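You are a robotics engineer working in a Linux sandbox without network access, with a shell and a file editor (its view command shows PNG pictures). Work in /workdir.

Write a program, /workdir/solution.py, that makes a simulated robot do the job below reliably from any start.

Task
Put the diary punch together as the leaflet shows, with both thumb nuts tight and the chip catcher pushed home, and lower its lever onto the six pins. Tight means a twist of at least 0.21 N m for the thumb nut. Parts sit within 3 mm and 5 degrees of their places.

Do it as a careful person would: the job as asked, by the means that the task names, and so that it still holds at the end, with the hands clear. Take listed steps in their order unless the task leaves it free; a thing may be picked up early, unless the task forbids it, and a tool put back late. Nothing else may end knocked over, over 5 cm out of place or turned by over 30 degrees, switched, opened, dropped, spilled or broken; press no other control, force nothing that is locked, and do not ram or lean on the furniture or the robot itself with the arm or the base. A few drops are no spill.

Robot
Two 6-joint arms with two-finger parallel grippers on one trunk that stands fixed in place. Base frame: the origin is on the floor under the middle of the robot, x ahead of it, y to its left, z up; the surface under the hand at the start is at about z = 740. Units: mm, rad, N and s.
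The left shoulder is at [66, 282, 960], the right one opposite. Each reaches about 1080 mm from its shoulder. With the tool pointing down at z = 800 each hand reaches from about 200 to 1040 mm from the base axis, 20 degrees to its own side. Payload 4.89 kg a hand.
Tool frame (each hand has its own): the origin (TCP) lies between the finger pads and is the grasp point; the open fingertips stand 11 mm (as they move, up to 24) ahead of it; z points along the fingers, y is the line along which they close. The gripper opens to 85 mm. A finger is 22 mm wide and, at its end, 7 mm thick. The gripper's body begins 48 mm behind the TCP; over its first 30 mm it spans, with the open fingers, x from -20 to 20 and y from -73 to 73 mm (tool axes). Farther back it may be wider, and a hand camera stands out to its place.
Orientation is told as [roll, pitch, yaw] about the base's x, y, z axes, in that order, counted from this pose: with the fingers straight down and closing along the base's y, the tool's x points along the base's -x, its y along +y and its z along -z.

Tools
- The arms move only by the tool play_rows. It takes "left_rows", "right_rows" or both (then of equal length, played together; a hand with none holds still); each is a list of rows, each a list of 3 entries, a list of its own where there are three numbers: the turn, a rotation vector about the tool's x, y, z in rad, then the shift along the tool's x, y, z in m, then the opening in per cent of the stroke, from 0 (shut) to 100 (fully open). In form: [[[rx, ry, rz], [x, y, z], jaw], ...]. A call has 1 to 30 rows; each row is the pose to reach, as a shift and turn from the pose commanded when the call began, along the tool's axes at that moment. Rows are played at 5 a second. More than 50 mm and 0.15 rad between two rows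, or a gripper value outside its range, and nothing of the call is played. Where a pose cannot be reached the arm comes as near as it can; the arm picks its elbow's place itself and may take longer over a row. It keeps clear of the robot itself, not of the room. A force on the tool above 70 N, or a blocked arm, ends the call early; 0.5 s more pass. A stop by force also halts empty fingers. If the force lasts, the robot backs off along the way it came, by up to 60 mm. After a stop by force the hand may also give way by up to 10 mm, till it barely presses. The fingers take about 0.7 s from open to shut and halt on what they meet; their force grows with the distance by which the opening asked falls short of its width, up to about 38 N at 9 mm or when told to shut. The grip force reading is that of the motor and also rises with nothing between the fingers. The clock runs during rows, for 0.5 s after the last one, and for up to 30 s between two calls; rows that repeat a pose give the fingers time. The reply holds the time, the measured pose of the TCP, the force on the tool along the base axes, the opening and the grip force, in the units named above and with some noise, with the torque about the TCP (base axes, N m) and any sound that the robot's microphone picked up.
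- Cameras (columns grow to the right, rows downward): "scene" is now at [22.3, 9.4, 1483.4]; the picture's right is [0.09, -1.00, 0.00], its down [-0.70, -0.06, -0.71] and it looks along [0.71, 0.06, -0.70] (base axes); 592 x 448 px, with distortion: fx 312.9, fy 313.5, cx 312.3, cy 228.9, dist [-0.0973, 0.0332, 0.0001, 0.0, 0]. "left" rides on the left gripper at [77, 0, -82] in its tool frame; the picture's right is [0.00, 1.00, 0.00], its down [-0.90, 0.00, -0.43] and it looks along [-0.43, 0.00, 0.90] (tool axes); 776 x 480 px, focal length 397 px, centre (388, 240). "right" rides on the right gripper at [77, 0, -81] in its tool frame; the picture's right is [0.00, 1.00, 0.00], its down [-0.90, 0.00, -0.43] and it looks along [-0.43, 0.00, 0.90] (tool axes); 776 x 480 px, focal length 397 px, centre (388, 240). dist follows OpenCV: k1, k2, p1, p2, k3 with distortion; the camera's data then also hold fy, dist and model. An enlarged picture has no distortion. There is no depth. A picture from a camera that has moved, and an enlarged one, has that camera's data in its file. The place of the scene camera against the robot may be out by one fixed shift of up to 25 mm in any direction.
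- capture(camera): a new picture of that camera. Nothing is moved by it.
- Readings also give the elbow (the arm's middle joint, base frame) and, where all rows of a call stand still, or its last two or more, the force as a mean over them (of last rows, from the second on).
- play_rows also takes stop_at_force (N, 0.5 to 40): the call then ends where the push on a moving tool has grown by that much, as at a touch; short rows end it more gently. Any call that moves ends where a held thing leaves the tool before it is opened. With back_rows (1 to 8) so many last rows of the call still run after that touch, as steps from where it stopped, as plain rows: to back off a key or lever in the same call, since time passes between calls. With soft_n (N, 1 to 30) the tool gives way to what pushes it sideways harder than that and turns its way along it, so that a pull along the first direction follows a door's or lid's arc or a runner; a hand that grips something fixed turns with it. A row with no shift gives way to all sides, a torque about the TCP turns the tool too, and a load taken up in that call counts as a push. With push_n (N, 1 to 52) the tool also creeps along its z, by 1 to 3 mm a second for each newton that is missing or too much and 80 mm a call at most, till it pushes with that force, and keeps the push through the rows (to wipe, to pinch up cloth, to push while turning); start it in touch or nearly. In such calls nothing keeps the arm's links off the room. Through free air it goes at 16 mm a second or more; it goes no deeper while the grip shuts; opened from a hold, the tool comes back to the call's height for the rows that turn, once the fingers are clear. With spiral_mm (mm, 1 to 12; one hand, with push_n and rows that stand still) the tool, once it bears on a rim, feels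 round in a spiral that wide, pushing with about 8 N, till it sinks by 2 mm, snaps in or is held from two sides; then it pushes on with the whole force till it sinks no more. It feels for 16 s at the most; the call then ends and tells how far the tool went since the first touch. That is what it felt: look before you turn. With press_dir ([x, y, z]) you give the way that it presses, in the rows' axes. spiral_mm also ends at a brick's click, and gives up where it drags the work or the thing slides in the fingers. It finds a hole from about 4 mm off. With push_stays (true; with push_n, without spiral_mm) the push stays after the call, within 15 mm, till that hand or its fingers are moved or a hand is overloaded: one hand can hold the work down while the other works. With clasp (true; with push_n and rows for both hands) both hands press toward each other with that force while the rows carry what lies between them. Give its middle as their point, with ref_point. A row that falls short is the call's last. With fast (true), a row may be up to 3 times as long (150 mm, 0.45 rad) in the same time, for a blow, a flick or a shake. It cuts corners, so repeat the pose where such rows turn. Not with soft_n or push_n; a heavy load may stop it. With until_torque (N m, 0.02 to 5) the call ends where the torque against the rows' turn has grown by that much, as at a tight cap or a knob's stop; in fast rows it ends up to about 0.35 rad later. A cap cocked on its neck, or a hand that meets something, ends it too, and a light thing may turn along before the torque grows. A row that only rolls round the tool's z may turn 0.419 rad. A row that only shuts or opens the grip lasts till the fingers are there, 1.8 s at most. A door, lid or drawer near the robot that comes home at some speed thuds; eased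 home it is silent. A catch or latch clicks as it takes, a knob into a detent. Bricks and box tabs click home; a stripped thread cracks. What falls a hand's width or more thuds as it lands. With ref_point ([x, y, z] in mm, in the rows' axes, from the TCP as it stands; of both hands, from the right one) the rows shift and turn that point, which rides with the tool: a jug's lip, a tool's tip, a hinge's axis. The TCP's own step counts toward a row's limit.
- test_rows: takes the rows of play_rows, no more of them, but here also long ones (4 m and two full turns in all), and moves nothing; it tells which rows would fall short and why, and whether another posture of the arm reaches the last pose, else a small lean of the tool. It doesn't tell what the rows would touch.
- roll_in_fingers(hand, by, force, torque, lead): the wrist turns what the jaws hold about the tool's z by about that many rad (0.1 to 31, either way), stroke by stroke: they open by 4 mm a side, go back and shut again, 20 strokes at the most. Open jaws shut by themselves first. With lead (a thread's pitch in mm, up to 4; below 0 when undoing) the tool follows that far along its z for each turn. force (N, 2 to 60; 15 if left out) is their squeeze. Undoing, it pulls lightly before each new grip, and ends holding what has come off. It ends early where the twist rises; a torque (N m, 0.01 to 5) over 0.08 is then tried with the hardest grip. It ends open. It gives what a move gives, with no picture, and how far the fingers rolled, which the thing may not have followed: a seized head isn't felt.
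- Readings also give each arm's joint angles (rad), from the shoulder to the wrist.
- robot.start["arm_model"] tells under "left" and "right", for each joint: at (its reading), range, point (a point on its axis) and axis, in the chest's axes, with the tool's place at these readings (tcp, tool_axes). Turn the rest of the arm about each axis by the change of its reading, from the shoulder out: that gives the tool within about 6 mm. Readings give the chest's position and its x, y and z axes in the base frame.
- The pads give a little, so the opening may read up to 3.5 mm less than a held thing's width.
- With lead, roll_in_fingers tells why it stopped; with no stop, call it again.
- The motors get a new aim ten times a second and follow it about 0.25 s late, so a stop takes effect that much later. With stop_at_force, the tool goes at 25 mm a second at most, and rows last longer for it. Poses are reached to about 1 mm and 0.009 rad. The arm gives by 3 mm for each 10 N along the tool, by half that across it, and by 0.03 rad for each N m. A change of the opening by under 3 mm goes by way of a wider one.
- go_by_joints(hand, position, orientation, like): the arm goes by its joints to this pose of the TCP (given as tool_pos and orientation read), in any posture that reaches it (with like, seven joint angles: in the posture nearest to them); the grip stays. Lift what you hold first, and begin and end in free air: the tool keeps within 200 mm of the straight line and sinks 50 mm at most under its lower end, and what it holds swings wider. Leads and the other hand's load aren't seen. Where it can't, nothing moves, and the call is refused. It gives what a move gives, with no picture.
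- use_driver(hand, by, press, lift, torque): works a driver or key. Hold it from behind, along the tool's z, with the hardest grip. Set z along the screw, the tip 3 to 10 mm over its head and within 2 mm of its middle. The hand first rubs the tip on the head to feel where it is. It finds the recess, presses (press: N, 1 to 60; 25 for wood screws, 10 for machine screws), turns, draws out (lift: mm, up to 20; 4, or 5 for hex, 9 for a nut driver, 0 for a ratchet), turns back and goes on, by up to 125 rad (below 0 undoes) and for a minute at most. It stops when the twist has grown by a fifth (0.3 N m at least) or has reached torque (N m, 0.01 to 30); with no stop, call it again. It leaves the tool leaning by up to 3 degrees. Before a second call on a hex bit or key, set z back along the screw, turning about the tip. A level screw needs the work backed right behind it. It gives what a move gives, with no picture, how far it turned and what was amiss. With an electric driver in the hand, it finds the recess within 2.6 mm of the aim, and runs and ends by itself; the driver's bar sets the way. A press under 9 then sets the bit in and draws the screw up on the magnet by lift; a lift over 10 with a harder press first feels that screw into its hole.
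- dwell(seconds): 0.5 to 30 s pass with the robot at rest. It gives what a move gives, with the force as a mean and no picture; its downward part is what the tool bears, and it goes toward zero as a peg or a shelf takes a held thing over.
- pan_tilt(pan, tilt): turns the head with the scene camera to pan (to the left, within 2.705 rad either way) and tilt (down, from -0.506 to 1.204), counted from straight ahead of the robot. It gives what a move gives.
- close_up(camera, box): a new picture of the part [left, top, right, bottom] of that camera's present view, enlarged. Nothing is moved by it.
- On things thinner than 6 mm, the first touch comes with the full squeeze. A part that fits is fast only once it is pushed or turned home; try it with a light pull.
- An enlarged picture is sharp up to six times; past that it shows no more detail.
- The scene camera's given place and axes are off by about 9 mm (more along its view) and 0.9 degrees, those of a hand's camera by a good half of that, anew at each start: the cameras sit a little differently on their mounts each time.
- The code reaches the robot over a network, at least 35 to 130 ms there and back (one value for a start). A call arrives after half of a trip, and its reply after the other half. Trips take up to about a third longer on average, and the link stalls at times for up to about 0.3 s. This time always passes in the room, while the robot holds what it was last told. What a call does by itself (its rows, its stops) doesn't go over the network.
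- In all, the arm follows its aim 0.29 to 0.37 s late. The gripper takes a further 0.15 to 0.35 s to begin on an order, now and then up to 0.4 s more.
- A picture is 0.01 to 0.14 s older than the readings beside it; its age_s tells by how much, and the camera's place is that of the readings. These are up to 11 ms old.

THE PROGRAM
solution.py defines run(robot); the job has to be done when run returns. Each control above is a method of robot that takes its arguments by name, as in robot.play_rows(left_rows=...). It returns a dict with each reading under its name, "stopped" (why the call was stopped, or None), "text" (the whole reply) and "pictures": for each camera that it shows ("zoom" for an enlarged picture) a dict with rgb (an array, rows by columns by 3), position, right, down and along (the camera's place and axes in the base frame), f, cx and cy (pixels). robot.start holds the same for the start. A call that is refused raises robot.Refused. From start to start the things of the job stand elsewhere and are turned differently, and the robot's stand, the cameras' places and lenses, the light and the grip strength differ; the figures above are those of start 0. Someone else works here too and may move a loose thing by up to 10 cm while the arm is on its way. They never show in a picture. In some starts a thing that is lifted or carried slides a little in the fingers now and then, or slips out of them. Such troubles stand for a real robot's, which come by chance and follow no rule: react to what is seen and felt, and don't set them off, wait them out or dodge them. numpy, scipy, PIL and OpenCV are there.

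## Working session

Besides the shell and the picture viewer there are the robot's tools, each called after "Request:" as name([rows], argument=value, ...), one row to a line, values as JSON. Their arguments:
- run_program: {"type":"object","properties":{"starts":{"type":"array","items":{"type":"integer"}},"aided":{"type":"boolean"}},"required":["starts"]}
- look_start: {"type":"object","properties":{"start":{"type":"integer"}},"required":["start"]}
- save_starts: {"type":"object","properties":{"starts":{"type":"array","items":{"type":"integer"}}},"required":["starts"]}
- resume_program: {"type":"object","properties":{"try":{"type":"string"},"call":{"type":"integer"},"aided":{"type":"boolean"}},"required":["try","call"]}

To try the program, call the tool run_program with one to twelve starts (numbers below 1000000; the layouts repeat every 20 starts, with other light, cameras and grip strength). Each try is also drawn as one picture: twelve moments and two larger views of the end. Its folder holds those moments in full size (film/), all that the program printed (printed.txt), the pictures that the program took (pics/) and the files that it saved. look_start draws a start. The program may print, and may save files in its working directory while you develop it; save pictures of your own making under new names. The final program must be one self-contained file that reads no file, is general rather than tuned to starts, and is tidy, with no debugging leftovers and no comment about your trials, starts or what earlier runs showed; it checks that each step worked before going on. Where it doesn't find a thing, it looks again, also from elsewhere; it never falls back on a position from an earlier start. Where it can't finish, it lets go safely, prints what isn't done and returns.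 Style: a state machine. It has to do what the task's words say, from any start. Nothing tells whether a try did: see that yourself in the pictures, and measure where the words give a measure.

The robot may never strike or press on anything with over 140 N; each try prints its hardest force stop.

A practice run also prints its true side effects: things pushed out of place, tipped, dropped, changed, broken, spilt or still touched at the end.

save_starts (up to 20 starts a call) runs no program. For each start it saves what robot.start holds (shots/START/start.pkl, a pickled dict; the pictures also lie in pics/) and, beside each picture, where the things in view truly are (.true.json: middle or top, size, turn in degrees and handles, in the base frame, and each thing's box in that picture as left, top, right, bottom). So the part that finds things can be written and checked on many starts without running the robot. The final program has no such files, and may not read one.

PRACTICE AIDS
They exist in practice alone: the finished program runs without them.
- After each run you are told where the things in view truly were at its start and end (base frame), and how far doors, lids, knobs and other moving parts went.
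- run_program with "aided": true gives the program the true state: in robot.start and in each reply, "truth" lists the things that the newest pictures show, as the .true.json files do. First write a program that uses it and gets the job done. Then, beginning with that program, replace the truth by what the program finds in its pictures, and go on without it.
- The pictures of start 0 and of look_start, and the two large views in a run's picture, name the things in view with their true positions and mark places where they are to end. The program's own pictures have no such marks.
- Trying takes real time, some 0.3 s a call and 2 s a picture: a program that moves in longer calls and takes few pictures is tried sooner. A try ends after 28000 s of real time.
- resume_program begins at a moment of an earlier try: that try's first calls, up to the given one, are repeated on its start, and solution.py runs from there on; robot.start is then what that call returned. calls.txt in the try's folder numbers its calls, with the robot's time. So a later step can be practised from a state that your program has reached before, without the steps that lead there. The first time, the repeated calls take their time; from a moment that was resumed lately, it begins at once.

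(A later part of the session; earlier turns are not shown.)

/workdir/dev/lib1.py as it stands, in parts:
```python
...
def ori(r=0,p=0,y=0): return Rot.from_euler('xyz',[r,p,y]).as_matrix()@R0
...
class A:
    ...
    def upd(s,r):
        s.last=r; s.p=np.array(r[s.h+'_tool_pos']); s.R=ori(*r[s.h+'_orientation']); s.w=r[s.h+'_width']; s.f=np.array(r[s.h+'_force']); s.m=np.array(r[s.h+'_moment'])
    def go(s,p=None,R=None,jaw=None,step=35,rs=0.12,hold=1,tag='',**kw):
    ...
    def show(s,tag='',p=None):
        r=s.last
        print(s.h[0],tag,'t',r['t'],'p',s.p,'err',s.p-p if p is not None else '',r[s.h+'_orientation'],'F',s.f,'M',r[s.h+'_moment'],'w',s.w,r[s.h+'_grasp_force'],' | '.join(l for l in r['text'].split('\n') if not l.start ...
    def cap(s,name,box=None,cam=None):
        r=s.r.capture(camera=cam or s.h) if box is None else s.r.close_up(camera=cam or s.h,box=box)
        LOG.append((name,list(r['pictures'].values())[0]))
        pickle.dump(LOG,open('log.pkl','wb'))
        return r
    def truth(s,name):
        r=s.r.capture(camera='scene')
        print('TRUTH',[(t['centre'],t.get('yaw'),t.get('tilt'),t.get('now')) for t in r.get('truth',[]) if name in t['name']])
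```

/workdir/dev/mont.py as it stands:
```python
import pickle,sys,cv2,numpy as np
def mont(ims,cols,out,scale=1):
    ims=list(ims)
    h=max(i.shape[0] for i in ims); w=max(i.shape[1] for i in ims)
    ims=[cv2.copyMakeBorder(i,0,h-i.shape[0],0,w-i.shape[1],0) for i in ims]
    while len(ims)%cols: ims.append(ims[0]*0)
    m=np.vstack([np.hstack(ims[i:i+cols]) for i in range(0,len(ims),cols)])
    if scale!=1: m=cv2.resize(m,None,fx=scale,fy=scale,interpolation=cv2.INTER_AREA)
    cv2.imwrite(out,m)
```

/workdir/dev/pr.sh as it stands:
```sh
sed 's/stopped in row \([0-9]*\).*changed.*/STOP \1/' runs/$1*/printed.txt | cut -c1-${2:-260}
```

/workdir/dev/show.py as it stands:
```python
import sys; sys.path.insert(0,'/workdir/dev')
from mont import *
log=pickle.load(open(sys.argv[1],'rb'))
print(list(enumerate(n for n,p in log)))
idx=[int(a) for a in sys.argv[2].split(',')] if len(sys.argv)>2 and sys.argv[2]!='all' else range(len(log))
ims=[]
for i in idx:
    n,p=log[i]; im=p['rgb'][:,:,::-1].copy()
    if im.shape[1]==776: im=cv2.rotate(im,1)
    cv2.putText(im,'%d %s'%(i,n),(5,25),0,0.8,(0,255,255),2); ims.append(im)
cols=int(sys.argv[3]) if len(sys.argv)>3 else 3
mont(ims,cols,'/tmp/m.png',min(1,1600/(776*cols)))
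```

Request:
resume_program(try="006_start0", call=62, aided=true)

```text
start 0: the program ran to its end; ended at 200 s after 74 calls; force stops 0; side effects: none; picture: runs/010_start0/film.png
truly, at the start (base frame, mm): chip catcher middle [644.0, 289.0, 750.0], turned -89.0 degrees; die plate middle [890.0, 290.0, 756.0], turned -90.0 degrees; pin guide middle [807.0, 318.0, 750.0], turned -93.0 degrees; punch pin middle [810.0, -130.0, 768.0], turned -90.0 degrees; punch pin middle [810.0, -170.0, 768.0], turned -90.0 degrees; punch pin middle [810.0, -210.0, 768.0], turned -90.0 degrees; punch pin middle [860.0, -130.0, 768.0], turned -90.0 degrees; punch pin middle [860.0, -170.0, 768.0], turned -90.0 degrees; punch pin middle [860.0, -210.0, 768.0], turned -90.0 degrees; thumb nut middle [725.0, -141.0, 749.0], turned -58.0 degrees; thumb nut middle [635.0, -128.0, 749.0], turned -127.0 degrees
truly, at the end (base frame, mm): chip catcher middle [796.0, 50.0, 756.0], turned -90.0 degrees; die plate middle [815.0, 50.0, 780.0], turned -90.0 degrees; pin guide middle [815.0, 50.0, 795.0], turned -90.0 degrees; punch pin middle [815.0, 98.0, 812.0], turned -90.0 degrees; punch pin middle [815.0, 78.0, 812.0], turned -90.0 degrees; punch pin middle [815.0, 60.0, 812.0], turned -91.0 degrees; punch pin middle [815.0, 40.0, 812.0], turned -102.0 degrees; punch pin middle [815.0, 21.0, 812.0], turned -90.0 degrees; punch pin middle [815.0, 2.0, 812.0], turned -90.0 degrees; thumb nut middle [725.0, -141.0, 749.0], turned -58.0 degrees; thumb nut middle [635.0, -128.0, 749.0], turned -127.0 degrees; diary punch lever middle [940.0, 50.0, 927.0], turned to 125.0 degrees (shut 0.0, open 125.0); leaflet middle [1046.0, -256.0, 873.0], turned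 -97.0 degrees
truly, parts that move: diary punch lever turns from 0 (shut) to 125 (open) degrees: 125 at the start, 125 to 125 on the way, 125 at the end
 
r  t 173.3 p [816.5  15.7 905.7] err [ 2.   1.2 -0.2] [-0.002, -0.351, 1.571] F [ 0.5 -0.6 -0.2] M [0.03, -0.02, 0.04] w 20.3 0.1 
TRUTH [([815.0, 50.0, 795.0], -90.0, 0, None), ([815.0, 98.0, 812.0], -90.0, 0, None), ([815.0, 78.0, 812.0], -90.0, 0, None), ([815.0, 60.0, 812.0], -91.0, 0, None), ([814.0, 40.0, 812.0], -102.0, 0, None), ([814.0, 21.0, 812.0], -90.0, 0, None), ([860.0, -210.0, 768.0], -90.0, 0, None)]
r  t 175.9 p [ 859.4 -216.6  870.8] err [-0.6 -0.8 -1.2] [-0.002, -0.353, 1.571] F [-0.5 -0.9 -0.3] M [0.02, 0.02, 0.0] w 30.3 0.1 
r  t 177.8 p [ 858.8 -216.6  803.4] err [-1.2 -0.8  1.4] [-0.002, -0.351, 1.571] F [-1.3 -0.3  0.3] M [-0.02, 0.0, 0.0] w 30.3 0.1 
r grip t 179.5 p [ 858.8 -216.6  803.5] err [-1.  -0.7  1.3] [-0.002, -0.351, 1.571] F [1.2 0.9 0.2] M [-0.03, 0.02, 0.01] w 12.0 37.3 
r  t 181.8 p [ 859.8 -215.5  901.5] err [-0.2  0.3 -0.5] [0.0, -0.351, 1.571] F [ 0.9 -0.8  0.8] M [-0.03, 0.03, 0.02] w 12.0 37.3 
r  t 184.2 p [813.9  -2.4 898. ] err [-1.1  1.6 -0.5] [-0.002, -0.351, 1.571] F [-0.7 -0.4 -0.3] M [-0.01, 0.03, 0.02] w 12.0 37.9 
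r  t 186.2 p [815.1  -4.3 865.8] err [ 0.1 -0.3 -0.7] [-0.002, -0.351, 1.571] F [ 0.2  0.2 -0.2] M [0.0, 0.01, -0.01] w 12.0 38.3 
tip [ 0.2 -0.2  2.3]
r down t 189.2 p [815.   -4.2 847.4] err [ 0.  -0.2 -0.1] [-0.002, -0.353, 1.571] F [ 0.6  0.8 -0.5] M [-0.01, 0.01, -0.01] w 12.0 37.9 stopped in row 11 (right hand): the force on the tool changed by as much as was asked; the commanded pose now lies on the row's line, as far along as the tool got
tip [  0.1   0.  -16.1]
r  t 190.4 p [815.   -4.1 847.5] err [0.  0.1 0.1] [-0.002, -0.351, 1.571] F [-0.7  0.6  0. ] M [-0.01, 0.0, -0.01] w 20.3 0.0 
r  t 191.7 p [815.5  -3.9 908.5] err [0.5 0.2 1. ] [-0.002, -0.351, 1.571] F [-0.7 -0.1  0.5] M [-0.01, -0.01, -0.01] w 20.3 0.1 
TRUTH [([815.0, 50.0, 795.0], -90.0, 0, None), ([815.0, 98.0, 812.0], -90.0, 0, None), ([815.0, 78.0, 812.0], -90.0, 0, None), ([815.0, 60.0, 812.0], -91.0, 0, None), ([815.0, 40.0, 812.0], -102.0, 0, None), ([815.0, 21.0, 812.0], -90.0, 0, None), ([815.0, 2.0, 812.0], -90.0, 0, None)]
r  t 195.6 p [ 649.6 -300.1  979.1] err [-0.4 -0.1 -0.9] [0.002, -0.002, -0.004] F [-0.1 -1.1  0.8] M [0.01, 0.0, -0.04] w 20.3 0.0 
l  t 198.2 p [701.4  50.  898.4] err [ 1.4  0.  -1.6] [0.004, -0.597, 0.0] F [ 0.7 -0.3  0.5] M [0.02, -0.01, 0.03] w 85.2 0.0 
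l  t 200.2 p [ 700.1   51.  1049.9] err [ 0.1  1.  -0.1] [0.004, -0.599, 0.0] F [-0.6 -0.6  0.3] M [-0.01, 0.02, -0.02] w 85.2 0.0
```

```bash
cd /workdir; sh dev/pr.sh 010 330| grep -E 'tip|down|spiral|grip'; tail -1 runs/010*/calls.txt; python3 dev/show.py runs/010_start0/log.pkl all 3
```

```text
r grip t 82.8 p [ 809.9 -135.4  802.7] err [-0.1  0.3  0.6] [0.0, -0.35, 1.569] F [-0.4 -0.5  0. ] M [0.02, -0.01, 0.03] w 11.8 37.8 
tip [0.6 0.5 3. ]
r down t 92.5 p [814.9  92.7 846.8] err [-0.1  0.6  0.1] [-0.002, -0.35, 1.569] F [0.2 0.4 0.9] M [0.03, -0.01, -0.02] w 11.8 38.1 
tip [  0.    0.6 -15.9]
r grip t 101.7 p [ 811.2 -175.2  803. ] err [1.  0.5 0.9] [0.0, -0.351, 1.569] F [-0.6 -0.2  0.3] M [-0.03, 0.04, 0.01] w 12.0 38.5 
tip [-1.  -0.3  1.3]
r down t 111.5 p [814.4  73.1 847. ] err [-0.6 -0.3 -0. ] [-0.002, -0.352, 1.569] F [-0.3  0.   1.7] M [0.0, 0.0, -0.01] w 12.0 37.9 
tip [ -0.5  -0.1 -16. ]
r grip t 121.0 p [ 810.2 -216.9  802.2] err [ 0.2 -0.9  0.2] [0.003, -0.345, 1.576] F [0.4 1.5 0.7] M [-0.01, -0.01, -0.03] w 11.8 38.0 
tip [0.5 1.1 4. ]
r down t 129.7 p [815.2  53.1 860.3] err [ 0.2  0.8 14.1] [0.0, -0.354, 1.571] F [-0.8 -0.3  0.8] M [0.02, -0.01, -0.02] w 11.8 37.6 STOP 6
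tip [ 0.2  1.  -1.8]
r spiral t 133.2 p [814.8  53.5 846.1] err [ -0.4   0.4 -14.2] [-0.009, -0.349, 1.574] F [-0.6 -0.1 -0.7] M [0.02, -0.02, 0.02] w 11.8 38.1 the right tool went since the first touch: [-0.6, 0.2, -14.3] | stopped in row 2 (right hand): it sank and bears again, or is held from two sides; the commanded pose is now the measured one
tip [  0.3   1.1 -16.1]
r grip t 142.0 p [ 860.2 -135.3  801.2] err [ 0.2  0.4 -0.6] [0.0, -0.351, 1.571] F [ 0.1  0.2 -0.3] M [-0.01, -0.02, -0.01] w 12.2 37.7 
tip [-0.6  0.9  2.9]
r down t 151.6 p [815.1  35.5 845. ] err [ 0.1  0.2 -0.2] [0.0, -0.351, 1.571] F [ 0.7  0.6 -0.2] M [0.03, 0.0, 0.04] w 12.2 37.4 
tip [  0.1   0.3 -16.2]
r grip t 161.1 p [ 860.2 -176.9  802.8] err [ 0.2 -0.9  0.7] [0.0, -0.351, 1.571] F [-0.2 -0.2  0.3] M [0.0, 0.0, 0.01] w 12.1 37.9 
tip [ 0.4 -0.4  2.9]
r down t 170.5 p [814.6  14.5 846.8] err [-0.4 -0.2 -0. ] [-0.002, -0.351, 1.571] F [0.3 0.4 2.5] M [0.01, -0.02, 0.01] w 12.1 37.6 
tip [ -0.3  -0.1 -16. ]
r grip t 179.5 p [ 858.8 -216.6  803.5] err [-1.  -0.7  1.3] [-0.002, -0.351, 1.571] F [1.2 0.9 0.2] M [-0.03, 0.02, 0.01] w 12.0 37.3 
tip [ 0.2 -0.2  2.3]
r down t 189.2 p [815.   -4.2 847.4] err [ 0.  -0.2 -0.1] [-0.002, -0.353, 1.571] F [ 0.6  0.8 -0.5] M [-0.01, 0.01, -0.01] w 12.0 37.9 STOP 11
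tip [  0.1   0.  -16.1]
136 200.4 s capture
[(0, 'pre'), (1, 'held'), (2, 'near'), (3, 'held'), (4, 'near'), (5, 'after'), (6, 'front'), (7, 'lever')]
```

View /tmp/m.png

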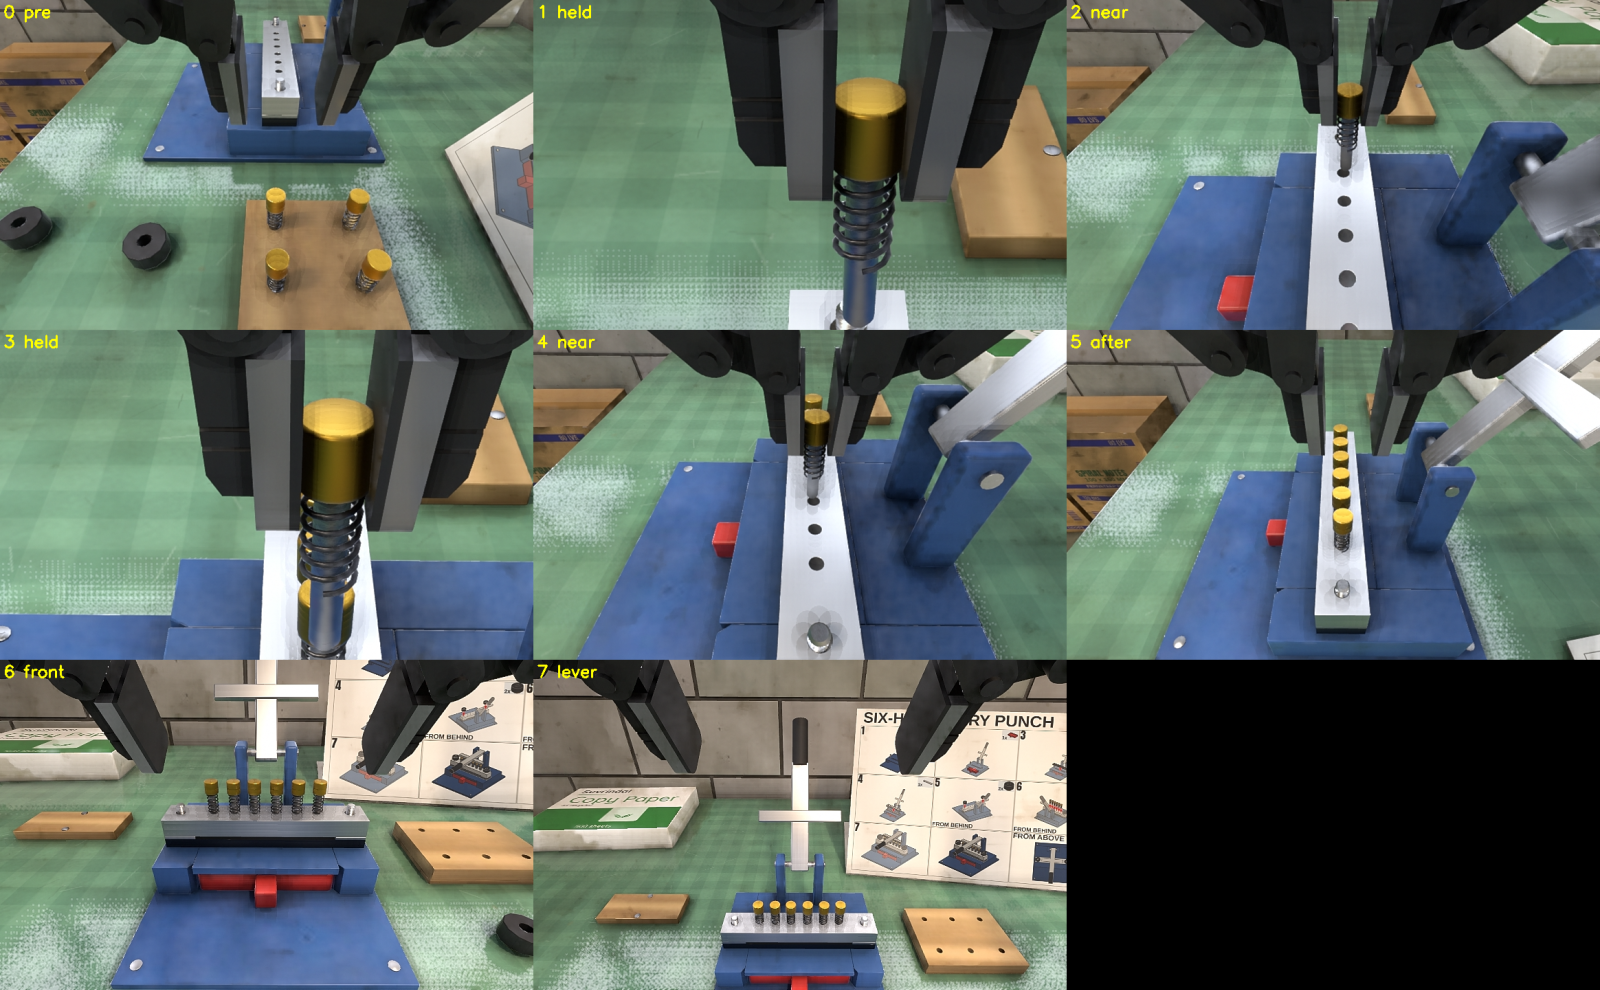

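```bash
cd /workdir; cat dev/lib1.py > solution.py; cat >> solution.py <<'E'
def run(robot):
    a=A(robot,'left')
    piv=np.array([880,50,842.])
    def at(deg,pitch):
        R=ori(0,pitch,0); t=np.radians(deg)
        return piv+172*np.array([-np.cos(t),0,np.sin(t)])-10*R[:,2],R
    p,R=at(125,-0.8)
    a.go(p-70*R[:,2],R,jaw=60,hold=2); a.cap('pre')
    a.go(p,R,step=20,hold=2); a.cap('at')
    a.go(jaw=17,hold=3,tag='grip'); a.truth('lever')
    for d in list(range(115,10,-10))+[10]:
        p,R=at(d,-0.4-0.4*d/125); a.go(p,R,step=12,tag=str(d))
        if d in(95,45): a.cap('mid'); a.truth('lever')
    for d in (6,4,2,1,0,-1,-2,-3,-4):
        p,R=at(d,-0.4); a.go(p,R,step=12,hold=3,tag=str(d))
        if a.f[2]>8: break
    a.truth('lever'); a.cap('down')
    a.go(jaw=50); a.go(a.p-80*a.R[:,2]); a.truth('lever'); a.truth('pin'); a.cap('after')
    a.go([620,200,860],ori(0,-0.8,-0.9),jaw=85); a.cap('side'); a.cap('scene',[290,190,370,260],'scene')
E
```

```text
(no output)
```

Request:
resume_program(try="010_start0", call=136, aided=true)

```text
start 0: the program ran to its end; ended at 248 s after 33 calls; force stops 0; side effects: none; picture: runs/011_start0/film.png
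truly, at the start (base frame, mm): chip catcher middle [644.0, 289.0, 750.0], turned -89.0 degrees; die plate middle [890.0, 290.0, 756.0], turned -90.0 degrees; pin guide middle [807.0, 318.0, 750.0], turned -93.0 degrees; punch pin middle [810.0, -130.0, 768.0], turned -90.0 degrees; punch pin middle [810.0, -170.0, 768.0], turned -90.0 degrees; punch pin middle [810.0, -210.0, 768.0], turned -90.0 degrees; punch pin middle [860.0, -130.0, 768.0], turned -90.0 degrees; punch pin middle [860.0, -170.0, 768.0], turned -90.0 degrees; punch pin middle [860.0, -210.0, 768.0], turned -90.0 degrees; thumb nut middle [725.0, -141.0, 749.0], turned -58.0 degrees; thumb nut middle [635.0, -128.0, 749.0], turned -127.0 degrees
truly, at the end (base frame, mm): chip catcher middle [796.0, 50.0, 756.0], turned -90.0 degrees; die plate middle [815.0, 50.0, 780.0], turned -90.0 degrees; pin guide middle [816.0, 49.0, 795.0], turned -90.0 degrees; punch pin middle [815.0, 97.0, 812.0], turned -79.0 degrees; punch pin middle [816.0, 78.0, 812.0], turned -81.0 degrees; punch pin middle [810.0, -210.0, 768.0], turned -90.0 degrees; punch pin middle [815.0, 39.0, 812.0], turned -89.0 degrees; punch pin middle [816.0, 20.0, 812.0], turned -90.0 degrees; punch pin middle [816.0, 2.0, 812.0], turned -90.0 degrees; thumb nut middle [725.0, -141.0, 749.0], turned -58.0 degrees; thumb nut middle [635.0, -128.0, 749.0], turned -127.0 degrees; diary punch lever middle [776.0, 50.0, 843.0], turned to -0.0 degrees (shut 0.0, open 125.0); leaflet middle [1046.0, -256.0, 873.0], turned -97.0 degrees
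truly, parts that move: diary punch lever turns from 0 (shut) to 125 (open) degrees: 125 at the start, -0 to 125 on the way, -0 at the end
01, -0.733, -0.002] F [ 1.6  1.6 -1.7] M [0.02, -0.08, -0.03] w 21.7 15.7 
l 95 t 226.4 p [ 888.4   49.6 1020.4] err [-0.1 -0.4 -0.6] [0.003, -0.703, -0.002] F [ 1.  -0.1 -2.4] M [0.03, -0.05, -0.04] w 21.7 16.0 
TRUTH [([885.0, 50.0, 946.0], None, None, 92.8)]
l 85 t 228.0 p [ 858.7   49.6 1019.3] err [-0.1 -0.4 -1.9] [-0.003, -0.674, 0.004] F [ 2.3 -3.2 -4.8] M [-0.08, -0.06, -0.05] w 21.7 16.2 
l 75 t 229.5 p [ 830.8   49.7 1013.2] err [ 1.3 -0.3 -3. ] [0.0, -0.64, -0.002] F [ 2.9 -4.7 -8.4] M [-0.08, -0.1, -0.01] w 21.7 16.3 
l 65 t 231.0 p [ 803.    49.5 1002. ] err [ 1.4 -0.5 -4.1] [0.002, -0.604, -0.003] F [ 5.2 -0.2 -8.9] M [-0.05, -0.16, -0.03] w 21.7 16.0 
l 55 t 232.4 p [780.6  50.7 997.7] err [4.7 0.7 6.4] [0.0, -0.586, -0.002] F [ 0.3 -0.6 -0.2] M [0.0, -0.03, 0.01] w 16.9 0.0 stopped in row 4 (left hand): the held thing left the tool; the commanded pose is now the measured one
l 45 t 234.1 p [753.9  49.6 972. ] err [ 0.7 -0.4 -0.2] [0.004, -0.546, -0.004] F [ 0.5  0.  -0.1] M [0.01, 0.03, -0.02] w 16.9 0.0 
TRUTH [([776.0, 50.0, 843.0], None, None, -0.0)]
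l 35 t 235.7 p [733.6  49.7 949.2] err [-0.6 -0.3 -0.2] [0.0, -0.515, -0.002] F [0.1 0.  0. ] M [0.02, -0.02, -0.02] w 16.9 0.1 
l 25 t 237.2 p [719.7  49.6 923.8] err [ 0.2 -0.4  0.2] [-0.004, -0.48, 0.0] F [-0.2  0.3  0.1] M [0.0, 0.03, 0.0] w 16.9 0.0 
l 15 t 238.7 p [709.7  49.7 895.8] err [ 0.2 -0.3  0.3] [-0.005, -0.452, 0.002] F [0.  1.1 0.5] M [-0.02, 0.02, 0.01] w 16.9 0.1 
l 10 t 240.0 p [707.1  50.8 881.6] err [0.7 0.8 0.7] [0.001, -0.433, -0.002] F [0.3 0.  0.6] M [0.02, -0.02, 0.02] w 16.9 0.2 
l 6 t 241.5 p [705.8  49.9 874.4] err [ 0.8 -0.1  5.2] [-0.005, -0.401, 0.0] F [-1.2 -0.7  9.5] M [-0.01, 0.06, 0.02] w 18.3 3.3 
TRUTH [([776.0, 50.0, 843.0], None, None, -0.0)]
l  t 243.8 p [705.8  49.9 874.4] err [ 0.6 -0.1  4.4] [-0.005, -0.401, 0.0] F [ 0.4 -0.4  1.1] M [0.0, -0.03, 0.0] w 50.0 0.1 
l  t 245.3 p [675.   48.  945.4] err [ 0.4 -2.3 -2.7] [0.0, -0.398, 0.005] F [ 0.7 -0.3  0.6] M [0.0, 0.02, 0.02] w 50.0 0.2 
TRUTH [([776.0, 50.0, 843.0], None, None, -0.0)]
TRUTH [([816.0, 49.0, 795.0], -90.0, 0, None), ([815.0, 97.0, 812.0], -79.0, 0, None), ([816.0, 78.0, 812.0], -81.0, 0, None), ([810.0, -210.0, 768.0], -90.0, 0, None), ([815.0, 39.0, 812.0], -89.0, 0, None), ([816.0, 20.0, 812.0], -90.0, 0, None), ([816.0, 2.0, 812.0], -90.0, 0, None)]
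l  t 248.2 p [618.7 200.6 859.1] err [-1.3  0.6 -0.9] [-0.007, -0.801, -0.893] F [-1.2 -0.5 -0.1] M [-0.01, -0.01, 0.0] w 85.2 0.0
```

```bash
cd /workdir; sh dev/pr.sh 011 170| head -26; python3 dev/show.py runs/011_start0/log.pkl 0,1,3,4,5,6 3
```

```text
l  t 217.5 p [ 920.2   48.1 1039.5] err [-1.1 -1.9  0.9] [-0.002, -0.801, 0.003] F [ 0.   0.5 -0.1] M [-0.05, -0.02, 0.03] w 60.7 0.1 
l  t 219.5 p [972.1  50.9 990.3] err [0.6 0.9 0.4] [-0.002, -0.801, 0.003] F [-0.2 -0.1 -0.5] M [-0.02, -0.02, 0.01] w 60.7 0.2 
l grip t 221.8 p [972.   49.5 990.4] err [ 0.3 -0.8  0.4] [-0.003, -0.803, 0.002] F [ 0.8 -2.5  0.3] M [-0.05, -0.14, -0.06] w 21.7 16.2 
TRUTH [([940.0, 50.0, 927.0], None, None, 125.0)]
l 115 t 223.4 p [ 947.5   49.6 1004.9] err [ 1.8 -0.4 -0.2] [0.0, -0.771, -0.002] F [ 3.  -1.6  2.3] M [-0.08, -0.14, 0.01] w 21.7 16.2 
l 105 t 224.9 p [ 918.4   49.6 1015.6] err [ 0.6 -0.4  0. ] [-0.001, -0.733, -0.002] F [ 1.6  1.6 -1.7] M [0.02, -0.08, -0.03] w 21.7 15.7 
l 95 t 226.4 p [ 888.4   49.6 1020.4] err [-0.1 -0.4 -0.6] [0.003, -0.703, -0.002] F [ 1.  -0.1 -2.4] M [0.03, -0.05, -0.04] w 21.7 16.0 
TRUTH [([885.0, 50.0, 946.0], None, None, 92.8)]
l 85 t 228.0 p [ 858.7   49.6 1019.3] err [-0.1 -0.4 -1.9] [-0.003, -0.674, 0.004] F [ 2.3 -3.2 -4.8] M [-0.08, -0.06, -0.05] w 21.7 16.2 
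l 75 t 229.5 p [ 830.8   49.7 1013.2] err [ 1.3 -0.3 -3. ] [0.0, -0.64, -0.002] F [ 2.9 -4.7 -8.4] M [-0.08, -0.1, -0.01] w 21.7 16.3 
l 65 t 231.0 p [ 803.    49.5 1002. ] err [ 1.4 -0.5 -4.1] [0.002, -0.604, -0.003] F [ 5.2 -0.2 -8.9] M [-0.05, -0.16, -0.03] w 21.7 16.0 
l 55 t 232.4 p [780.6  50.7 997.7] err [4.7 0.7 6.4] [0.0, -0.586, -0.002] F [ 0.3 -0.6 -0.2] M [0.0, -0.03, 0.01] w 16.9 0.0 stopped in row 4 (left hand): the held thing
l 45 t 234.1 p [753.9  49.6 972. ] err [ 0.7 -0.4 -0.2] [0.004, -0.546, -0.004] F [ 0.5  0.  -0.1] M [0.01, 0.03, -0.02] w 16.9 0.0 
TRUTH [([776.0, 50.0, 843.0], None, None, -0.0)]
l 35 t 235.7 p [733.6  49.7 949.2] err [-0.6 -0.3 -0.2] [0.0, -0.515, -0.002] F [0.1 0.  0. ] M [0.02, -0.02, -0.02] w 16.9 0.1 
l 25 t 237.2 p [719.7  49.6 923.8] err [ 0.2 -0.4  0.2] [-0.004, -0.48, 0.0] F [-0.2  0.3  0.1] M [0.0, 0.03, 0.0] w 16.9 0.0 
l 15 t 238.7 p [709.7  49.7 895.8] err [ 0.2 -0.3  0.3] [-0.005, -0.452, 0.002] F [0.  1.1 0.5] M [-0.02, 0.02, 0.01] w 16.9 0.1 
l 10 t 240.0 p [707.1  50.8 881.6] err [0.7 0.8 0.7] [0.001, -0.433, -0.002] F [0.3 0.  0.6] M [0.02, -0.02, 0.02] w 16.9 0.2 
l 6 t 241.5 p [705.8  49.9 874.4] err [ 0.8 -0.1  5.2] [-0.005, -0.401, 0.0] F [-1.2 -0.7  9.5] M [-0.01, 0.06, 0.02] w 18.3 3.3 
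TRUTH [([776.0, 50.0, 843.0], None, None, -0.0)]
l  t 243.8 p [705.8  49.9 874.4] err [ 0.6 -0.1  4.4] [-0.005, -0.401, 0.0] F [ 0.4 -0.4  1.1] M [0.0, -0.03, 0.0] w 50.0 0.1 
l  t 245.3 p [675.   48.  945.4] err [ 0.4 -2.3 -2.7] [0.0, -0.398, 0.005] F [ 0.7 -0.3  0.6] M [0.0, 0.02, 0.02] w 50.0 0.2 
TRUTH [([776.0, 50.0, 843.0], None, None, -0.0)]
TRUTH [([816.0, 49.0, 795.0], -90.0, 0, None), ([815.0, 97.0, 812.0], -79.0, 0, None), ([816.0, 78.0, 812.0], -81.0, 0, None), ([810.0, -210.0, 768.0], -90.0, 0, None), (
l  t 248.2 p [618.7 200.6 859.1] err [-1.3  0.6 -0.9] [-0.007, -0.801, -0.893] F [-1.2 -0.5 -0.1] M [-0.01, -0.01, 0.0] w 85.2 0.0 
[(0, 'pre'), (1, 'at'), (2, 'mid'), (3, 'mid'), (4, 'down'), (5, 'after'), (6, 'side'), (7, 'scene')]
```

View /tmp/m.png

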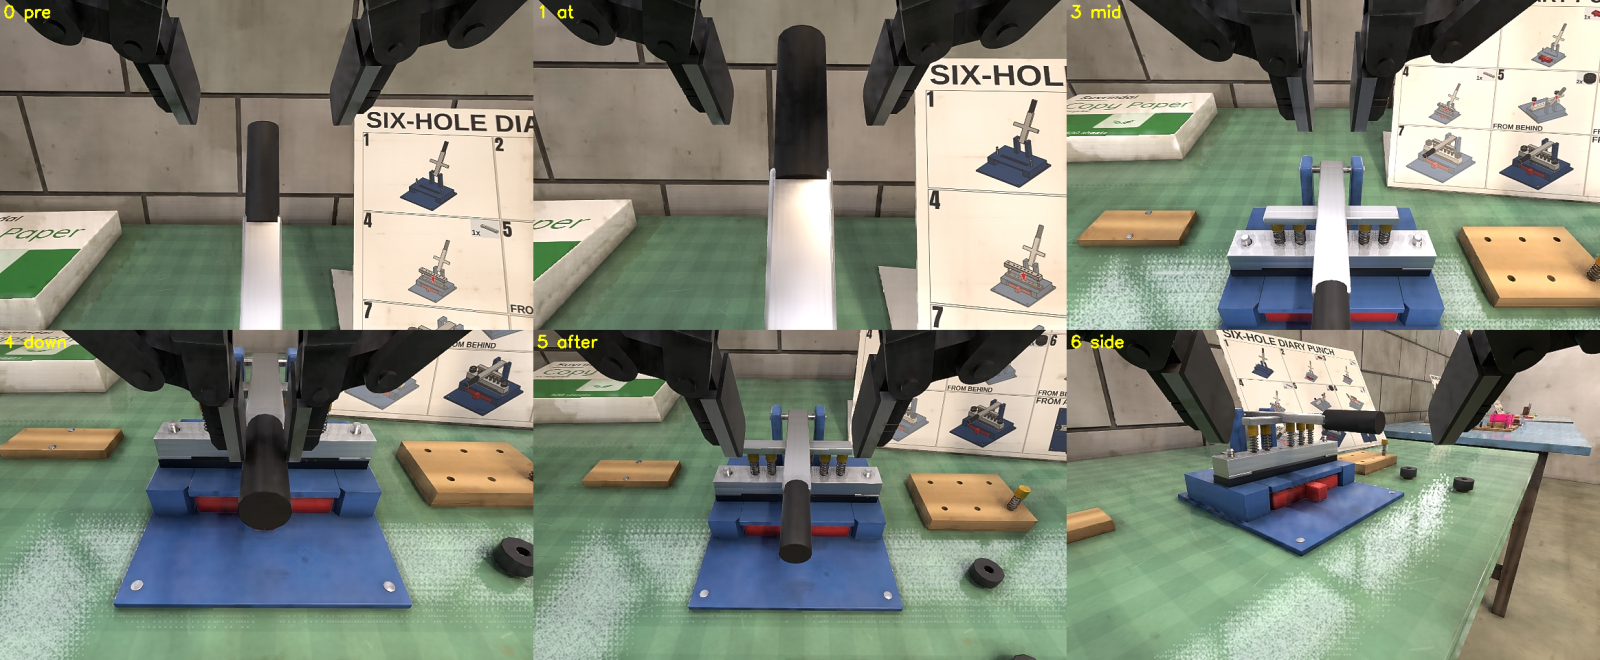

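```bash
cd /workdir; cat dev/lib1.py > solution.py; cat >> solution.py <<'E'
def run(robot):
    a=A(robot,'left')
    piv=np.array([880,50,842.])
    z=np.array([0.45,-0.75,-0.48]); z/=np.linalg.norm(z)
    def at(deg):
        t=np.radians(deg); u=np.array([-np.cos(t),0,np.sin(t)])
        x=-(u-z*(u@z)); x/=np.linalg.norm(x); R=np.array([x,np.cross(z,x),z]).T
        return piv+168*u-2*z,R
    p,R=at(125)
    a.go([800,170,1050],R,jaw=60)
    a.go(p-70*R[:,2],R,jaw=60,hold=2); a.cap('pre')
    a.go(p,R,step=20,hold=2); a.cap('at')
    a.go(jaw=26,hold=3,tag='grip'); a.truth('lever')
    for d in list(range(115,10,-10))+[10]:
        p,R=at(d); a.go(p,R,step=8,tag=str(d)); 
        if d in(105,85,45,15): a.cap('mid'); a.truth('lever'); print(a.last['left_joint angles'])
    for d in (6,4,2,1,0,-1,-2,-3,-4):
        p,R=at(d); a.go(p,R,step=12,hold=3,tag=str(d))
        if a.f[2]>5: break
    a.truth('lever'); a.cap('down')
    a.go(jaw=50); a.go(a.p-80*a.R[:,2]); a.truth('lever'); a.truth('pin'); a.cap('after')
    # nut strokes
    a.go([640,200,950],ori())
    c=[635,-128]; stud=[815,128]
    Rr=A(robot,'right'); Rr.go([600,-450,1050])
    R=ori(); g=np.array([*c,740+24+5])
    a.go([600,-100,950],R)
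    for k in range(3):
        a.go(g+[0,0,70],R,hold=2,jaw=45)
        a.go(g,R,step=20,hold=2); a.go(jaw=0,tag='grip'); up=a.p[2]-740
        a.go(g+[0,0,140],R)
        if a.w>20: break
    a.go([640,200,930],R)
    R=ori(0,0,-0.2)
    a.go([815,200,900],R)
    a.go([*stud,840+up],R,hold=2); a.go([*stud,817+up],R,step=10,hold=2)
    a.go([*stud,804+up],R,step=3,stop_at_force=4,tag='down'); a.truth('nut')
    z=a.p[2]-0.5
    for k in range(26):
        z-=1.25*1.9/6.283
        r=a.go([*stud,z],ori(0,0,-2.1),jaw=24.5,rs=0.41,until_torque=0.12,tag='turn')
        if k%4==0: a.truth('nut')
        if r['stopped']: break
        a.go(jaw=36,hold=0); a.go([*stud,z],R,rs=0.41,hold=0); a.go(jaw=24.5,hold=0)
    a.truth('nut')
    a.go(jaw=36,hold=0); a.go([*stud,z],R,rs=0.41,hold=0); a.go(jaw=0,hold=0)
    for k in range(3):
        a.go([*stud,z],ori(0,0,-0.2-0.5*(k+1)),rs=0.02,until_torque=0.3,tag='tight');a.truth('nut')
        if a.last['stopped']: break
    a.upd(robot.dwell(seconds=1)); a.show('dwell')
    a.go(jaw=36,hold=0); a.go(a.p+[0,0,80])
E
```

```text
(no output)
```

Request:
resume_program(try="010_start0", call=136, aided=true)

```text
start 0: the program ran to its end; ended at 479 s after 178 calls; force stops 1, the hardest at 82 N; side effects: none; picture: runs/012_start0/film.png
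truly, at the start (base frame, mm): chip catcher middle [644.0, 289.0, 750.0], turned -89.0 degrees; die plate middle [890.0, 290.0, 756.0], turned -90.0 degrees; pin guide middle [807.0, 318.0, 750.0], turned -93.0 degrees; punch pin middle [810.0, -130.0, 768.0], turned -90.0 degrees; punch pin middle [810.0, -170.0, 768.0], turned -90.0 degrees; punch pin middle [810.0, -210.0, 768.0], turned -90.0 degrees; punch pin middle [860.0, -130.0, 768.0], turned -90.0 degrees; punch pin middle [860.0, -170.0, 768.0], turned -90.0 degrees; punch pin middle [860.0, -210.0, 768.0], turned -90.0 degrees; thumb nut middle [725.0, -141.0, 749.0], turned -58.0 degrees; thumb nut middle [635.0, -128.0, 749.0], turned -127.0 degrees
truly, at the end (base frame, mm): chip catcher middle [796.0, 50.0, 756.0], turned -90.0 degrees; die plate middle [815.0, 50.0, 780.0], turned -90.0 degrees; pin guide middle [816.0, 49.0, 795.0], turned -90.0 degrees; punch pin middle [816.0, 78.0, 812.0], turned -81.0 degrees; punch pin middle [810.0, -210.0, 768.0], turned -90.0 degrees; punch pin middle [815.0, 39.0, 812.0], turned -89.0 degrees; punch pin middle [816.0, 20.0, 812.0], turned -90.0 degrees; punch pin middle [816.0, 2.0, 812.0], turned -90.0 degrees; thumb nut middle [725.0, -141.0, 749.0], turned -58.0 degrees; thumb nut middle [815.0, 128.0, 820.0], turned -174.0 degrees; diary punch lever middle [776.0, 50.0, 843.0], turned to -0.0 degrees (shut 0.0, open 125.0)
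truly, parts that move: diary punch lever turns from 0 (shut) to 125 (open) degrees: 125 at the start, -0 to 125 on the way, -0 at the end
 447.0 p [823.9 124.7 853.5] err [ 8.9 -3.3  1.9] [0.016, 0.005, -2.072] F [-3.5 -3.9  8. ] M [-0.08, 0.23, 0.06] w 25.5 1.6 
l  t 449.0 p [823.8 124.9 853.4] err [ 7.5 -2.6  1.5] [0.012, 0.004, -2.07] F [-0.5 -0.4  0.3] M [-0.03, 0.0, 0.04] w 36.1 0.0 
l  t 450.6 p [806.  133.3 852.4] err [-9.   5.3  0.8] [-0.004, 0.014, -0.232] F [-61.3  24.9  17.5] M [-0.39, 0.59, -1.7] w 35.2 0.0 
l  t 451.8 p [805.2 129.  853.6] err [-8.4  0.2  1.9] [0.004, 0.017, -0.23] F [-66.   14.6  19.4] M [0.08, 0.47, -1.57] w 26.2 4.8 
TRUTH [([725.0, -141.0, 749.0], -58.0, 0, None), ([815.0, 128.0, 821.0], -102.0, 0, None)]
l  t 453.2 p [806.3 133.3 852.3] err [-6.1  4.5  0.3] [-0.009, 0.018, -0.236] F [-61.4  24.3  16.1] M [-0.38, 0.56, -1.71] w 35.2 0.1 
l  t 454.1 p [806.8 133.6 852.1] err [-8.2  5.6  0.5] [-0.014, 0.025, -0.257] F [-6.   4.8  4.4] M [-0.05, 0.07, -0.19] w 35.5 0.0 stops so far: 1, the hardest at 82 N | stopped in row 1 (left hand): the force on the tool passed its limit at 82 N (the readings are from after the stop); the commanded pose is now the measured one
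l  t 455.6 p [808.6 134.3 853.7] err [1.8 0.7 1.6] [-0.007, 0.016, -0.229] F [-0.2  3.2  6.1] M [0.11, -0.06, 0.07] w 0.0 30.4 stops so far: 1, the hardest at 82 N
l tight t 461.1 p [815.3 128.7 853.7] err [0.3 0.7 2.1] [0.005, 0.004, -0.684] F [-4.5  2.4  8.8] M [0.05, 0.08, 0.01] w 0.0 27.7 stops so far: 1, the hardest at 82 N
TRUTH [([725.0, -141.0, 749.0], -58.0, 0, None), ([815.0, 128.0, 821.0], -122.0, 0, None)]
l tight t 467.3 p [815.9 127.7 853.4] err [ 0.9 -0.3  1.8] [0.005, 0.004, -1.194] F [0.5 2.7 8.9] M [0.02, 0.03, 0.0] w 0.0 27.7 stops so far: 1, the hardest at 82 N
TRUTH [([725.0, -141.0, 749.0], -58.0, 0, None), ([815.0, 128.0, 821.0], -146.0, 0, None)]
l tight t 473.4 p [816.1 127.4 853.3] err [ 1.1 -0.6  1.7] [0.007, 0.002, -1.693] F [ 0.8  0.8 10.8] M [0.03, 0.06, 0.01] w 0.0 30.1 stops so far: 1, the hardest at 82 N
TRUTH [([725.0, -141.0, 749.0], -58.0, 0, None), ([815.0, 128.0, 820.0], -173.0, 0, None)]
l dwell t 475.0 p [816.1 127.4 853.3] err  [0.007, 0.002, -1.693] F [ 0.4  1.2 11.9] M [0.06, 0.04, 0.05] w 0.0 30.3 stops so far: 1, the hardest at 82 N
l  t 476.9 p [816.  127.4 853.2] err [ 0.8 -0.5  1.3] [0.005, 0.001, -1.691] F [ 0.8  0.5 -1. ] M [-0.01, -0.01, 0.02] w 36.0 0.0 stops so far: 1, the hardest at 82 N
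l  t 478.5 p [815.4 127.1 929.2] err [-0.6 -0.3 -4. ] [-0.002, 0.0, -1.7] F [ 0.  -0.4 -0.4] M [0.0, -0.01, -0.01] w 36.0 0.0 stops so far: 1, the hardest at 82 N
```

```bash
cd /workdir; sh dev/pr.sh 012 230| grep -v '^l  ' | sed 's/err \[[^]]*\]//'; python3 dev/show.py runs/012_start0/log.pkl 0,1,3,4,6,7 3
```

```text
l grip t 223.8 p [977.1  51.  980.1]  [-0.744, -0.866, -0.15] F [-1.5  0.   0. ] M [0.01, 0.01, 0.04] w 26.2 0.1 
TRUTH [([940.0, 50.0, 927.0], None, None, 125.0)]
l 115 t 225.6 p [950.8  52.3 994.8]  [-0.602, -0.949, -0.326] F [ 2.5  2.3 -0.7] M [0.0, 0.0, 0.04] w 26.9 1.4 
l 105 t 227.3 p [ 922.6   51.1 1006.6]  [-0.41, -1.014, -0.553] F [0.7 1.4 0.3] M [0.0, 0.0, 0.01] w 26.5 1.0 
TRUTH [([909.0, 50.0, 942.0], None, None, 105.7)]
[0.07, 0.925, 0.0, 1.077, 2.808, 0.773, -0.36]
l 95 t 229.1 p [ 893.1   52.2 1010.8]  [-0.159, -1.061, -0.853] F [0.6 1.8 0.5] M [-0.01, 0.01, -0.01] w 26.5 0.1 
l 85 t 230.8 p [ 864.4   51.7 1010. ]  [0.148, -1.059, -1.202] F [ 0.6  0.5 -1.3] M [0.0, 0.01, -0.01] w 26.5 0.5 
TRUTH [([873.0, 50.0, 946.0], None, None, 85.7)]
[0.075, 0.794, 0.0, 1.319, 2.916, 0.773, -0.688]
l 75 t 232.7 p [ 835.6   51.  1005.2]  [0.457, -1.005, -1.555] F [-0.4 -0.1  0.6] M [-0.01, -0.03, 0.02] w 26.5 0.0 
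l 65 t 234.4 p [807.9  51.4 994.8]  [0.703, -0.89, -1.864] F [-1.  -1.6 -0.2] M [-0.04, -0.01, 0.01] w 26.5 0.9 
l 55 t 236.1 p [783.3  51.4 980.4]  [0.867, -0.731, -2.086] F [ 0.  -0.9 -0.4] M [-0.02, 0.0, 0.04] w 26.5 0.6 
l 45 t 237.8 p [760.2  52.  962.1]  [0.974, -0.545, -2.263] F [-1.7 -0.3 -0.7] M [0.0, -0.02, 0.03] w 26.5 0.5 
TRUTH [([805.0, 50.0, 915.0], None, None, 43.8)]
[0.087, 0.681, 0.0, 1.703, 3.203, 0.78, -1.525]
l 35 t 239.6 p [741.   52.  939.2]  [1.033, -0.353, -2.398] F [-0.3  0.5 -0.8] M [-0.02, -0.02, -0.03] w 26.5 0.7 
l 25 t 241.3 p [727.3  52.3 913.4]  [1.058, -0.164, -2.508] F [ 0.3  0.4 -1.6] M [-0.01, -0.02, -0.02] w 26.5 0.9 
l 15 t 243.0 p [717.7  51.6 886.5]  [1.073, 0.012, -2.606] F [-0.4  1.  -0.6] M [0.03, -0.04, 0.01] w 26.5 0.9 
TRUTH [([779.0, 50.0, 867.0], None, None, 13.6)]
[0.094, 0.77, 0.0, 1.838, 3.438, 0.787, -2.157]
l 10 t 244.5 p [714.7  51.7 872. ]  [1.067, 0.1, -2.656] F [-1.9  0.9 -1.9] M [-0.03, -0.04, -0.01] w 26.5 1.3 
l 6 t 246.0 p [712.7  52.  859.7]  [1.061, 0.155, -2.689] F [-0.9  0.5 -2.8] M [0.0, -0.05, -0.02] w 26.7 1.1 
l 4 t 247.5 p [712.1  52.  854.4]  [1.056, 0.189, -2.709] F [-0.4  1.1 -1.8] M [0.05, -0.05, -0.01] w 26.6 1.1 
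l 2 t 249.0 p [711.3  51.4 847.7]  [1.058, 0.218, -2.723] F [-0.4  0.  -3.6] M [-0.03, -0.02, -0.01] w 26.6 1.5 
l 1 t 250.5 p [711.7  51.4 845.6]  [1.052, 0.232, -2.733] F [-0.3 -0.2 -0.5] M [0.04, 0.01, -0.07] w 26.4 0.0 
l 0 t 252.0 p [710.6  51.7 842.9]  [1.056, 0.244, -2.742] F [ 0.1 -0.3 -0.7] M [0.02, -0.01, 0.01] w 26.4 0.2 
l -1 t 253.5 p [710.8  51.5 841.2]  [1.051, 0.255, -2.742] F [ 0.7 -0.3  2.5] M [-0.03, 0.02, 0.04] w 26.9 1.5 
l -2 t 255.0 p [711.3  51.  840.7]  [1.051, 0.276, -2.753] F [-2.1 -2.6  8.8] M [-0.04, 0.11, -0.01] w 28.0 4.2 
TRUTH [([776.0, 50.0, 843.0], None, None, -0.0)]
TRUTH [([776.0, 50.0, 843.0], None, None, -0.0)]
TRUTH [([816.0, 49.0, 795.0], -90.0, 0, None), ([810.0, -210.0, 768.0], -90.0, 0, None), ([815.0, 39.0, 812.0], -89.0, 0, None), ([816.0, 20.0, 812.0], -90.0, 0, None), ([816.0, 2.0, 812.0], -90.0, 0, None)]
r  t 267.2 p [ 601.  -449.6 1051.7]  [-0.003, 0.014, 0.0] F [0.4 0.1 0.1] M [-0.01, 0.0, -0.01] w 19.9 0.1 
l grip t 275.2 p [ 635.5 -127.4  768.1]  [0.002, 0.002, -0.001] F [-0.2  0.7 -0.1] M [0.0, -0.01, 0.0] w 27.8 37.3 
l down t 286.6 p [813.9 128.5 861.9]  [-0.012, -0.009, -0.206] F [-0.6  0.2  2.9] M [-0.06, 0.02, -0.03] w 27.8 37.9 STOP 2
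TRUTH [([725.0, -141.0, 749.0], -58.0, 0, None), ([813.0, 128.0, 843.0], -138.0, 1, None)]
l turn t 288.6 p [815.  127.5 859.7]  [-0.014, 0.005, -2.091] F [ 0.1 -0.1  0. ] M [0.0, -0.02, -0.02] w 27.8 9.4 
TRUTH [([725.0, -141.0, 749.0], -58.0, 0, None), ([815.0, 128.0, 841.0], 114.0, 1, None)]
l turn t 295.2 p [820.7 127.8 860.4]  [0.012, 0.014, -2.093] F [-0.6 -0.4 -0.2] M [0.04, 0.01, -0.01] w 24.5 0.0 
l turn t 301.6 p [821.6 128.6 860.3]  [0.014, 0.007, -2.089] F [-0.1 -0.3  0.4] M [0.0, 0.03, 0.02] w 24.9 0.0 
l turn t 307.8 p [823.  127.7 859.5]  [0.019, 0.009, -2.087] F [-0.2  0.8 -0.6] M [0.0, 0.01, 0.0] w 25.1 0.3 
l turn t 314.0 p [823.1 127.  859.3]  [0.017, 0.012, -2.086] F [0.7 0.1 0.6] M [0.04, 0.01, 0.0] w 24.1 0.2 
TRUTH [([725.0, -141.0, 749.0], -58.0, 0, None), ([815.0, 128.0, 821.0], 117.0, 0, None)]
l turn t 320.3 p [824.2 127.4 859.3]  [0.025, 0.012, -2.082] F [ 0.  -0.2  0.1] M [0.01, -0.02, 0.0] w 23.9 0.0 
l turn t 326.5 p [824.  127.3 859. ]  [0.018, 0.011, -2.08] F [0.6 0.4 0.3] M [0.01, -0.03, -0.02] w 24.0 0.1 
l turn t 332.7 p [824.  126.8 858.2]  [0.02, 0.007, -2.08] F [0.5 0.7 0.5] M [0.0, -0.02, 0.03] w 23.8 0.1 
l turn t 339.0 p [823.6 126.2 858.5]  [0.023, 0.009, -2.082] F [0.8 0.5 0.5] M [0.0, 0.01, 0.02] w 24.2 0.0 
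TRUTH [([725.0, -141.0, 749.0], -58.0, 0, None), ([815.0, 128.0, 821.0], 117.0, 0, None)]
l turn t 345.3 p [824.9 126.4 858. ]  [0.021, 0.014, -2.079] F [0.  0.5 0.7] M [0.0, 0.02, 0.01] w 24.3 0.2 
l turn t 351.5 p [824.6 126.7 858.1]  [0.023, 0.007, -2.084] F [ 0.2 -0.3  0.8] M [0.03, -0.02, -0.01] w 24.5 0.1 
l turn t 357.9 p [824.3 126.8 857. ]  [0.023, 0.007, -2.082] F [ 0.   0.8 -0.2] M [-0.02, -0.01, -0.01] w 24.2 0.1 
l turn t 363.9 p [825.1 126.3 857.1]  [0.026, 0.009, -2.082] F [-0.7 -0.2 -0.3] M [0.0, -0.03, -0.01] w 24.3 0.0 
TRUTH [([725.0, -141.0, 749.0], -58.0, 0, None), ([815.0, 128.0, 821.0], 117.0, 0, None)]
l turn t 370.2 p [825.  126.5 857. ]  [0.024, 0.009, -2.079] F [0.1 0.  0.4] M [0.02, 0.03, 0.0] w 24.3 0.0 
l turn t 376.4 p [824.7 127.4 857.1]  [0.021, 0.008, -2.079] F [0.7 1.1 0.2] M [0.03, 0.04, 0.07] w 24.3 0.0 
l turn t 382.8 p [825.4 125.9 856.3]  [0.025, 0.009, -2.08] F [ 0.1 -0.1  0.8] M [-0.06, -0.04, -0.02] w 24.7 0.0 
l turn t 389.0 p [825.1 126.  856.4]  [0.023, 0.009, -2.082] F [-0.3  0.  -0.1] M [0.01, 0.02, 0.02] w 24.8 0.0 
TRUTH [([725.0, -141.0, 749.0], -58.0, 0, None), ([815.0, 128.0, 821.0], 117.0, 0, None)]
l turn t 395.4 p [825.2 125.8 855.4]  [0.021, 0.007, -2.082] F [-0.5 -0.7 -0.4] M [0.0, -0.04, -0.02] w 24.9 0.1 
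l turn t 401.6 p [825.  126.1 854.9]  [0.021, 0.009, -2.08] F [ 0.4 -0.3 -0.2] M [0.0, -0.03, -0.01] w 24.7 0.1 
l turn t 408.0 p [824.5 126.2 854.6]  [0.019, 0.004, -2.075] F [-0.1 -1.   1.6] M [-0.03, 0.07, 0.02] w 24.8 0.1 
l turn t 414.2 p [824.9 125.5 854.4]  [0.017, 0.009, -2.082] F [-0.8 -0.4  2.4] M [-0.03, 0.08, 0.05] w 24.4 0.0 
TRUTH [([725.0, -141.0, 749.0], -58.0, 0, None), ([815.0, 128.0, 821.0], 57.0, 0, None)]
l turn t 420.4 p [824.9 125.5 854.5]  [0.016, 0.008, -2.077] F [-0.8 -1.4  3.1] M [-0.06, 0.08, 0.01] w 23.6 0.1 
l turn t 426.6 p [824.4 125.  854. ]  [0.021, 0.004, -2.073] F [-3.2 -3.1  6.4] M [-0.05, 0.18, 0.08] w 24.7 1.2 
l turn t 433.2 p [824.4 125.1 853.9]  [0.019, 0.004, -2.079] F [-3.  -2.8  3.8] M [-0.09, 0.18, 0.02] w 24.5 0.9 
l turn t 439.9 p [825.2 124.4 853.8]  [0.014, 0.005, -2.072] F [-3.6 -3.7  8.4] M [-0.06, 0.21, 0.14] w 25.1 0.7 
TRUTH [([725.0, -141.0, 749.0], -58.0, 0, None), ([815.0, 128.0, 821.0], -140.0, 0, None)]
l turn t 447.0 p [823.9 124.7 853.5]  [0.016, 0.005, -2.072] F [-3.5 -3.9  8. ] M [-0.08, 0.23, 0.06] w 25.5 1.6 
TRUTH [([725.0, -141.0, 749.0], -58.0, 0, None), ([815.0, 128.0, 821.0], -102.0, 0, None)]
l tight t 461.1 p [815.3 128.7 853.7]  [0.005, 0.004, -0.684] F [-4.5  2.4  8.8] M [0.05, 0.08, 0.01] w 0.0 27.7 stops so far: 1, the hardest at 82 N
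TRUTH [([725.0, -141.0, 749.0], -58.0, 0, None), ([815.0, 128.0, 821.0], -122.0, 0, None)]
l tight t 467.3 p [815.9 127.7 853.4]  [0.005, 0.004, -1.194] F [0.5 2.7 8.9] M [0.02, 0.03, 0.0] w 0.0 27.7 stops so far: 1, the hardest at 82 N
TRUTH [([725.0, -141.0, 749.0], -58.0, 0, None), ([815.0, 128.0, 821.0], -146.0, 0, None)]
l tight t 473.4 p [816.1 127.4 853.3]  [0.007, 0.002, -1.693] F [ 0.8  0.8 10.8] M [0.03, 0.06, 0.01] w 0.0 30.1 stops so far: 1, the hardest at 82 N
TRUTH [([725.0, -141.0, 749.0], -58.0, 0, None), ([815.0, 128.0, 820.0], -173.0, 0, None)]
l dwell t 475.0 p [816.1 127.4 853.3] err  [0.007, 0.002, -1.693] F [ 0.4  1.2 11.9] M [0.06, 0.04, 0.05] w 0.0 30.3 stops so far: 1, the hardest at 82 N
[(0, 'pre'), (1, 'at'), (2, 'mid'), (3, 'mid'), (4, 'mid'), (5, 'mid'), (6, 'down'), (7, 'after')]
```

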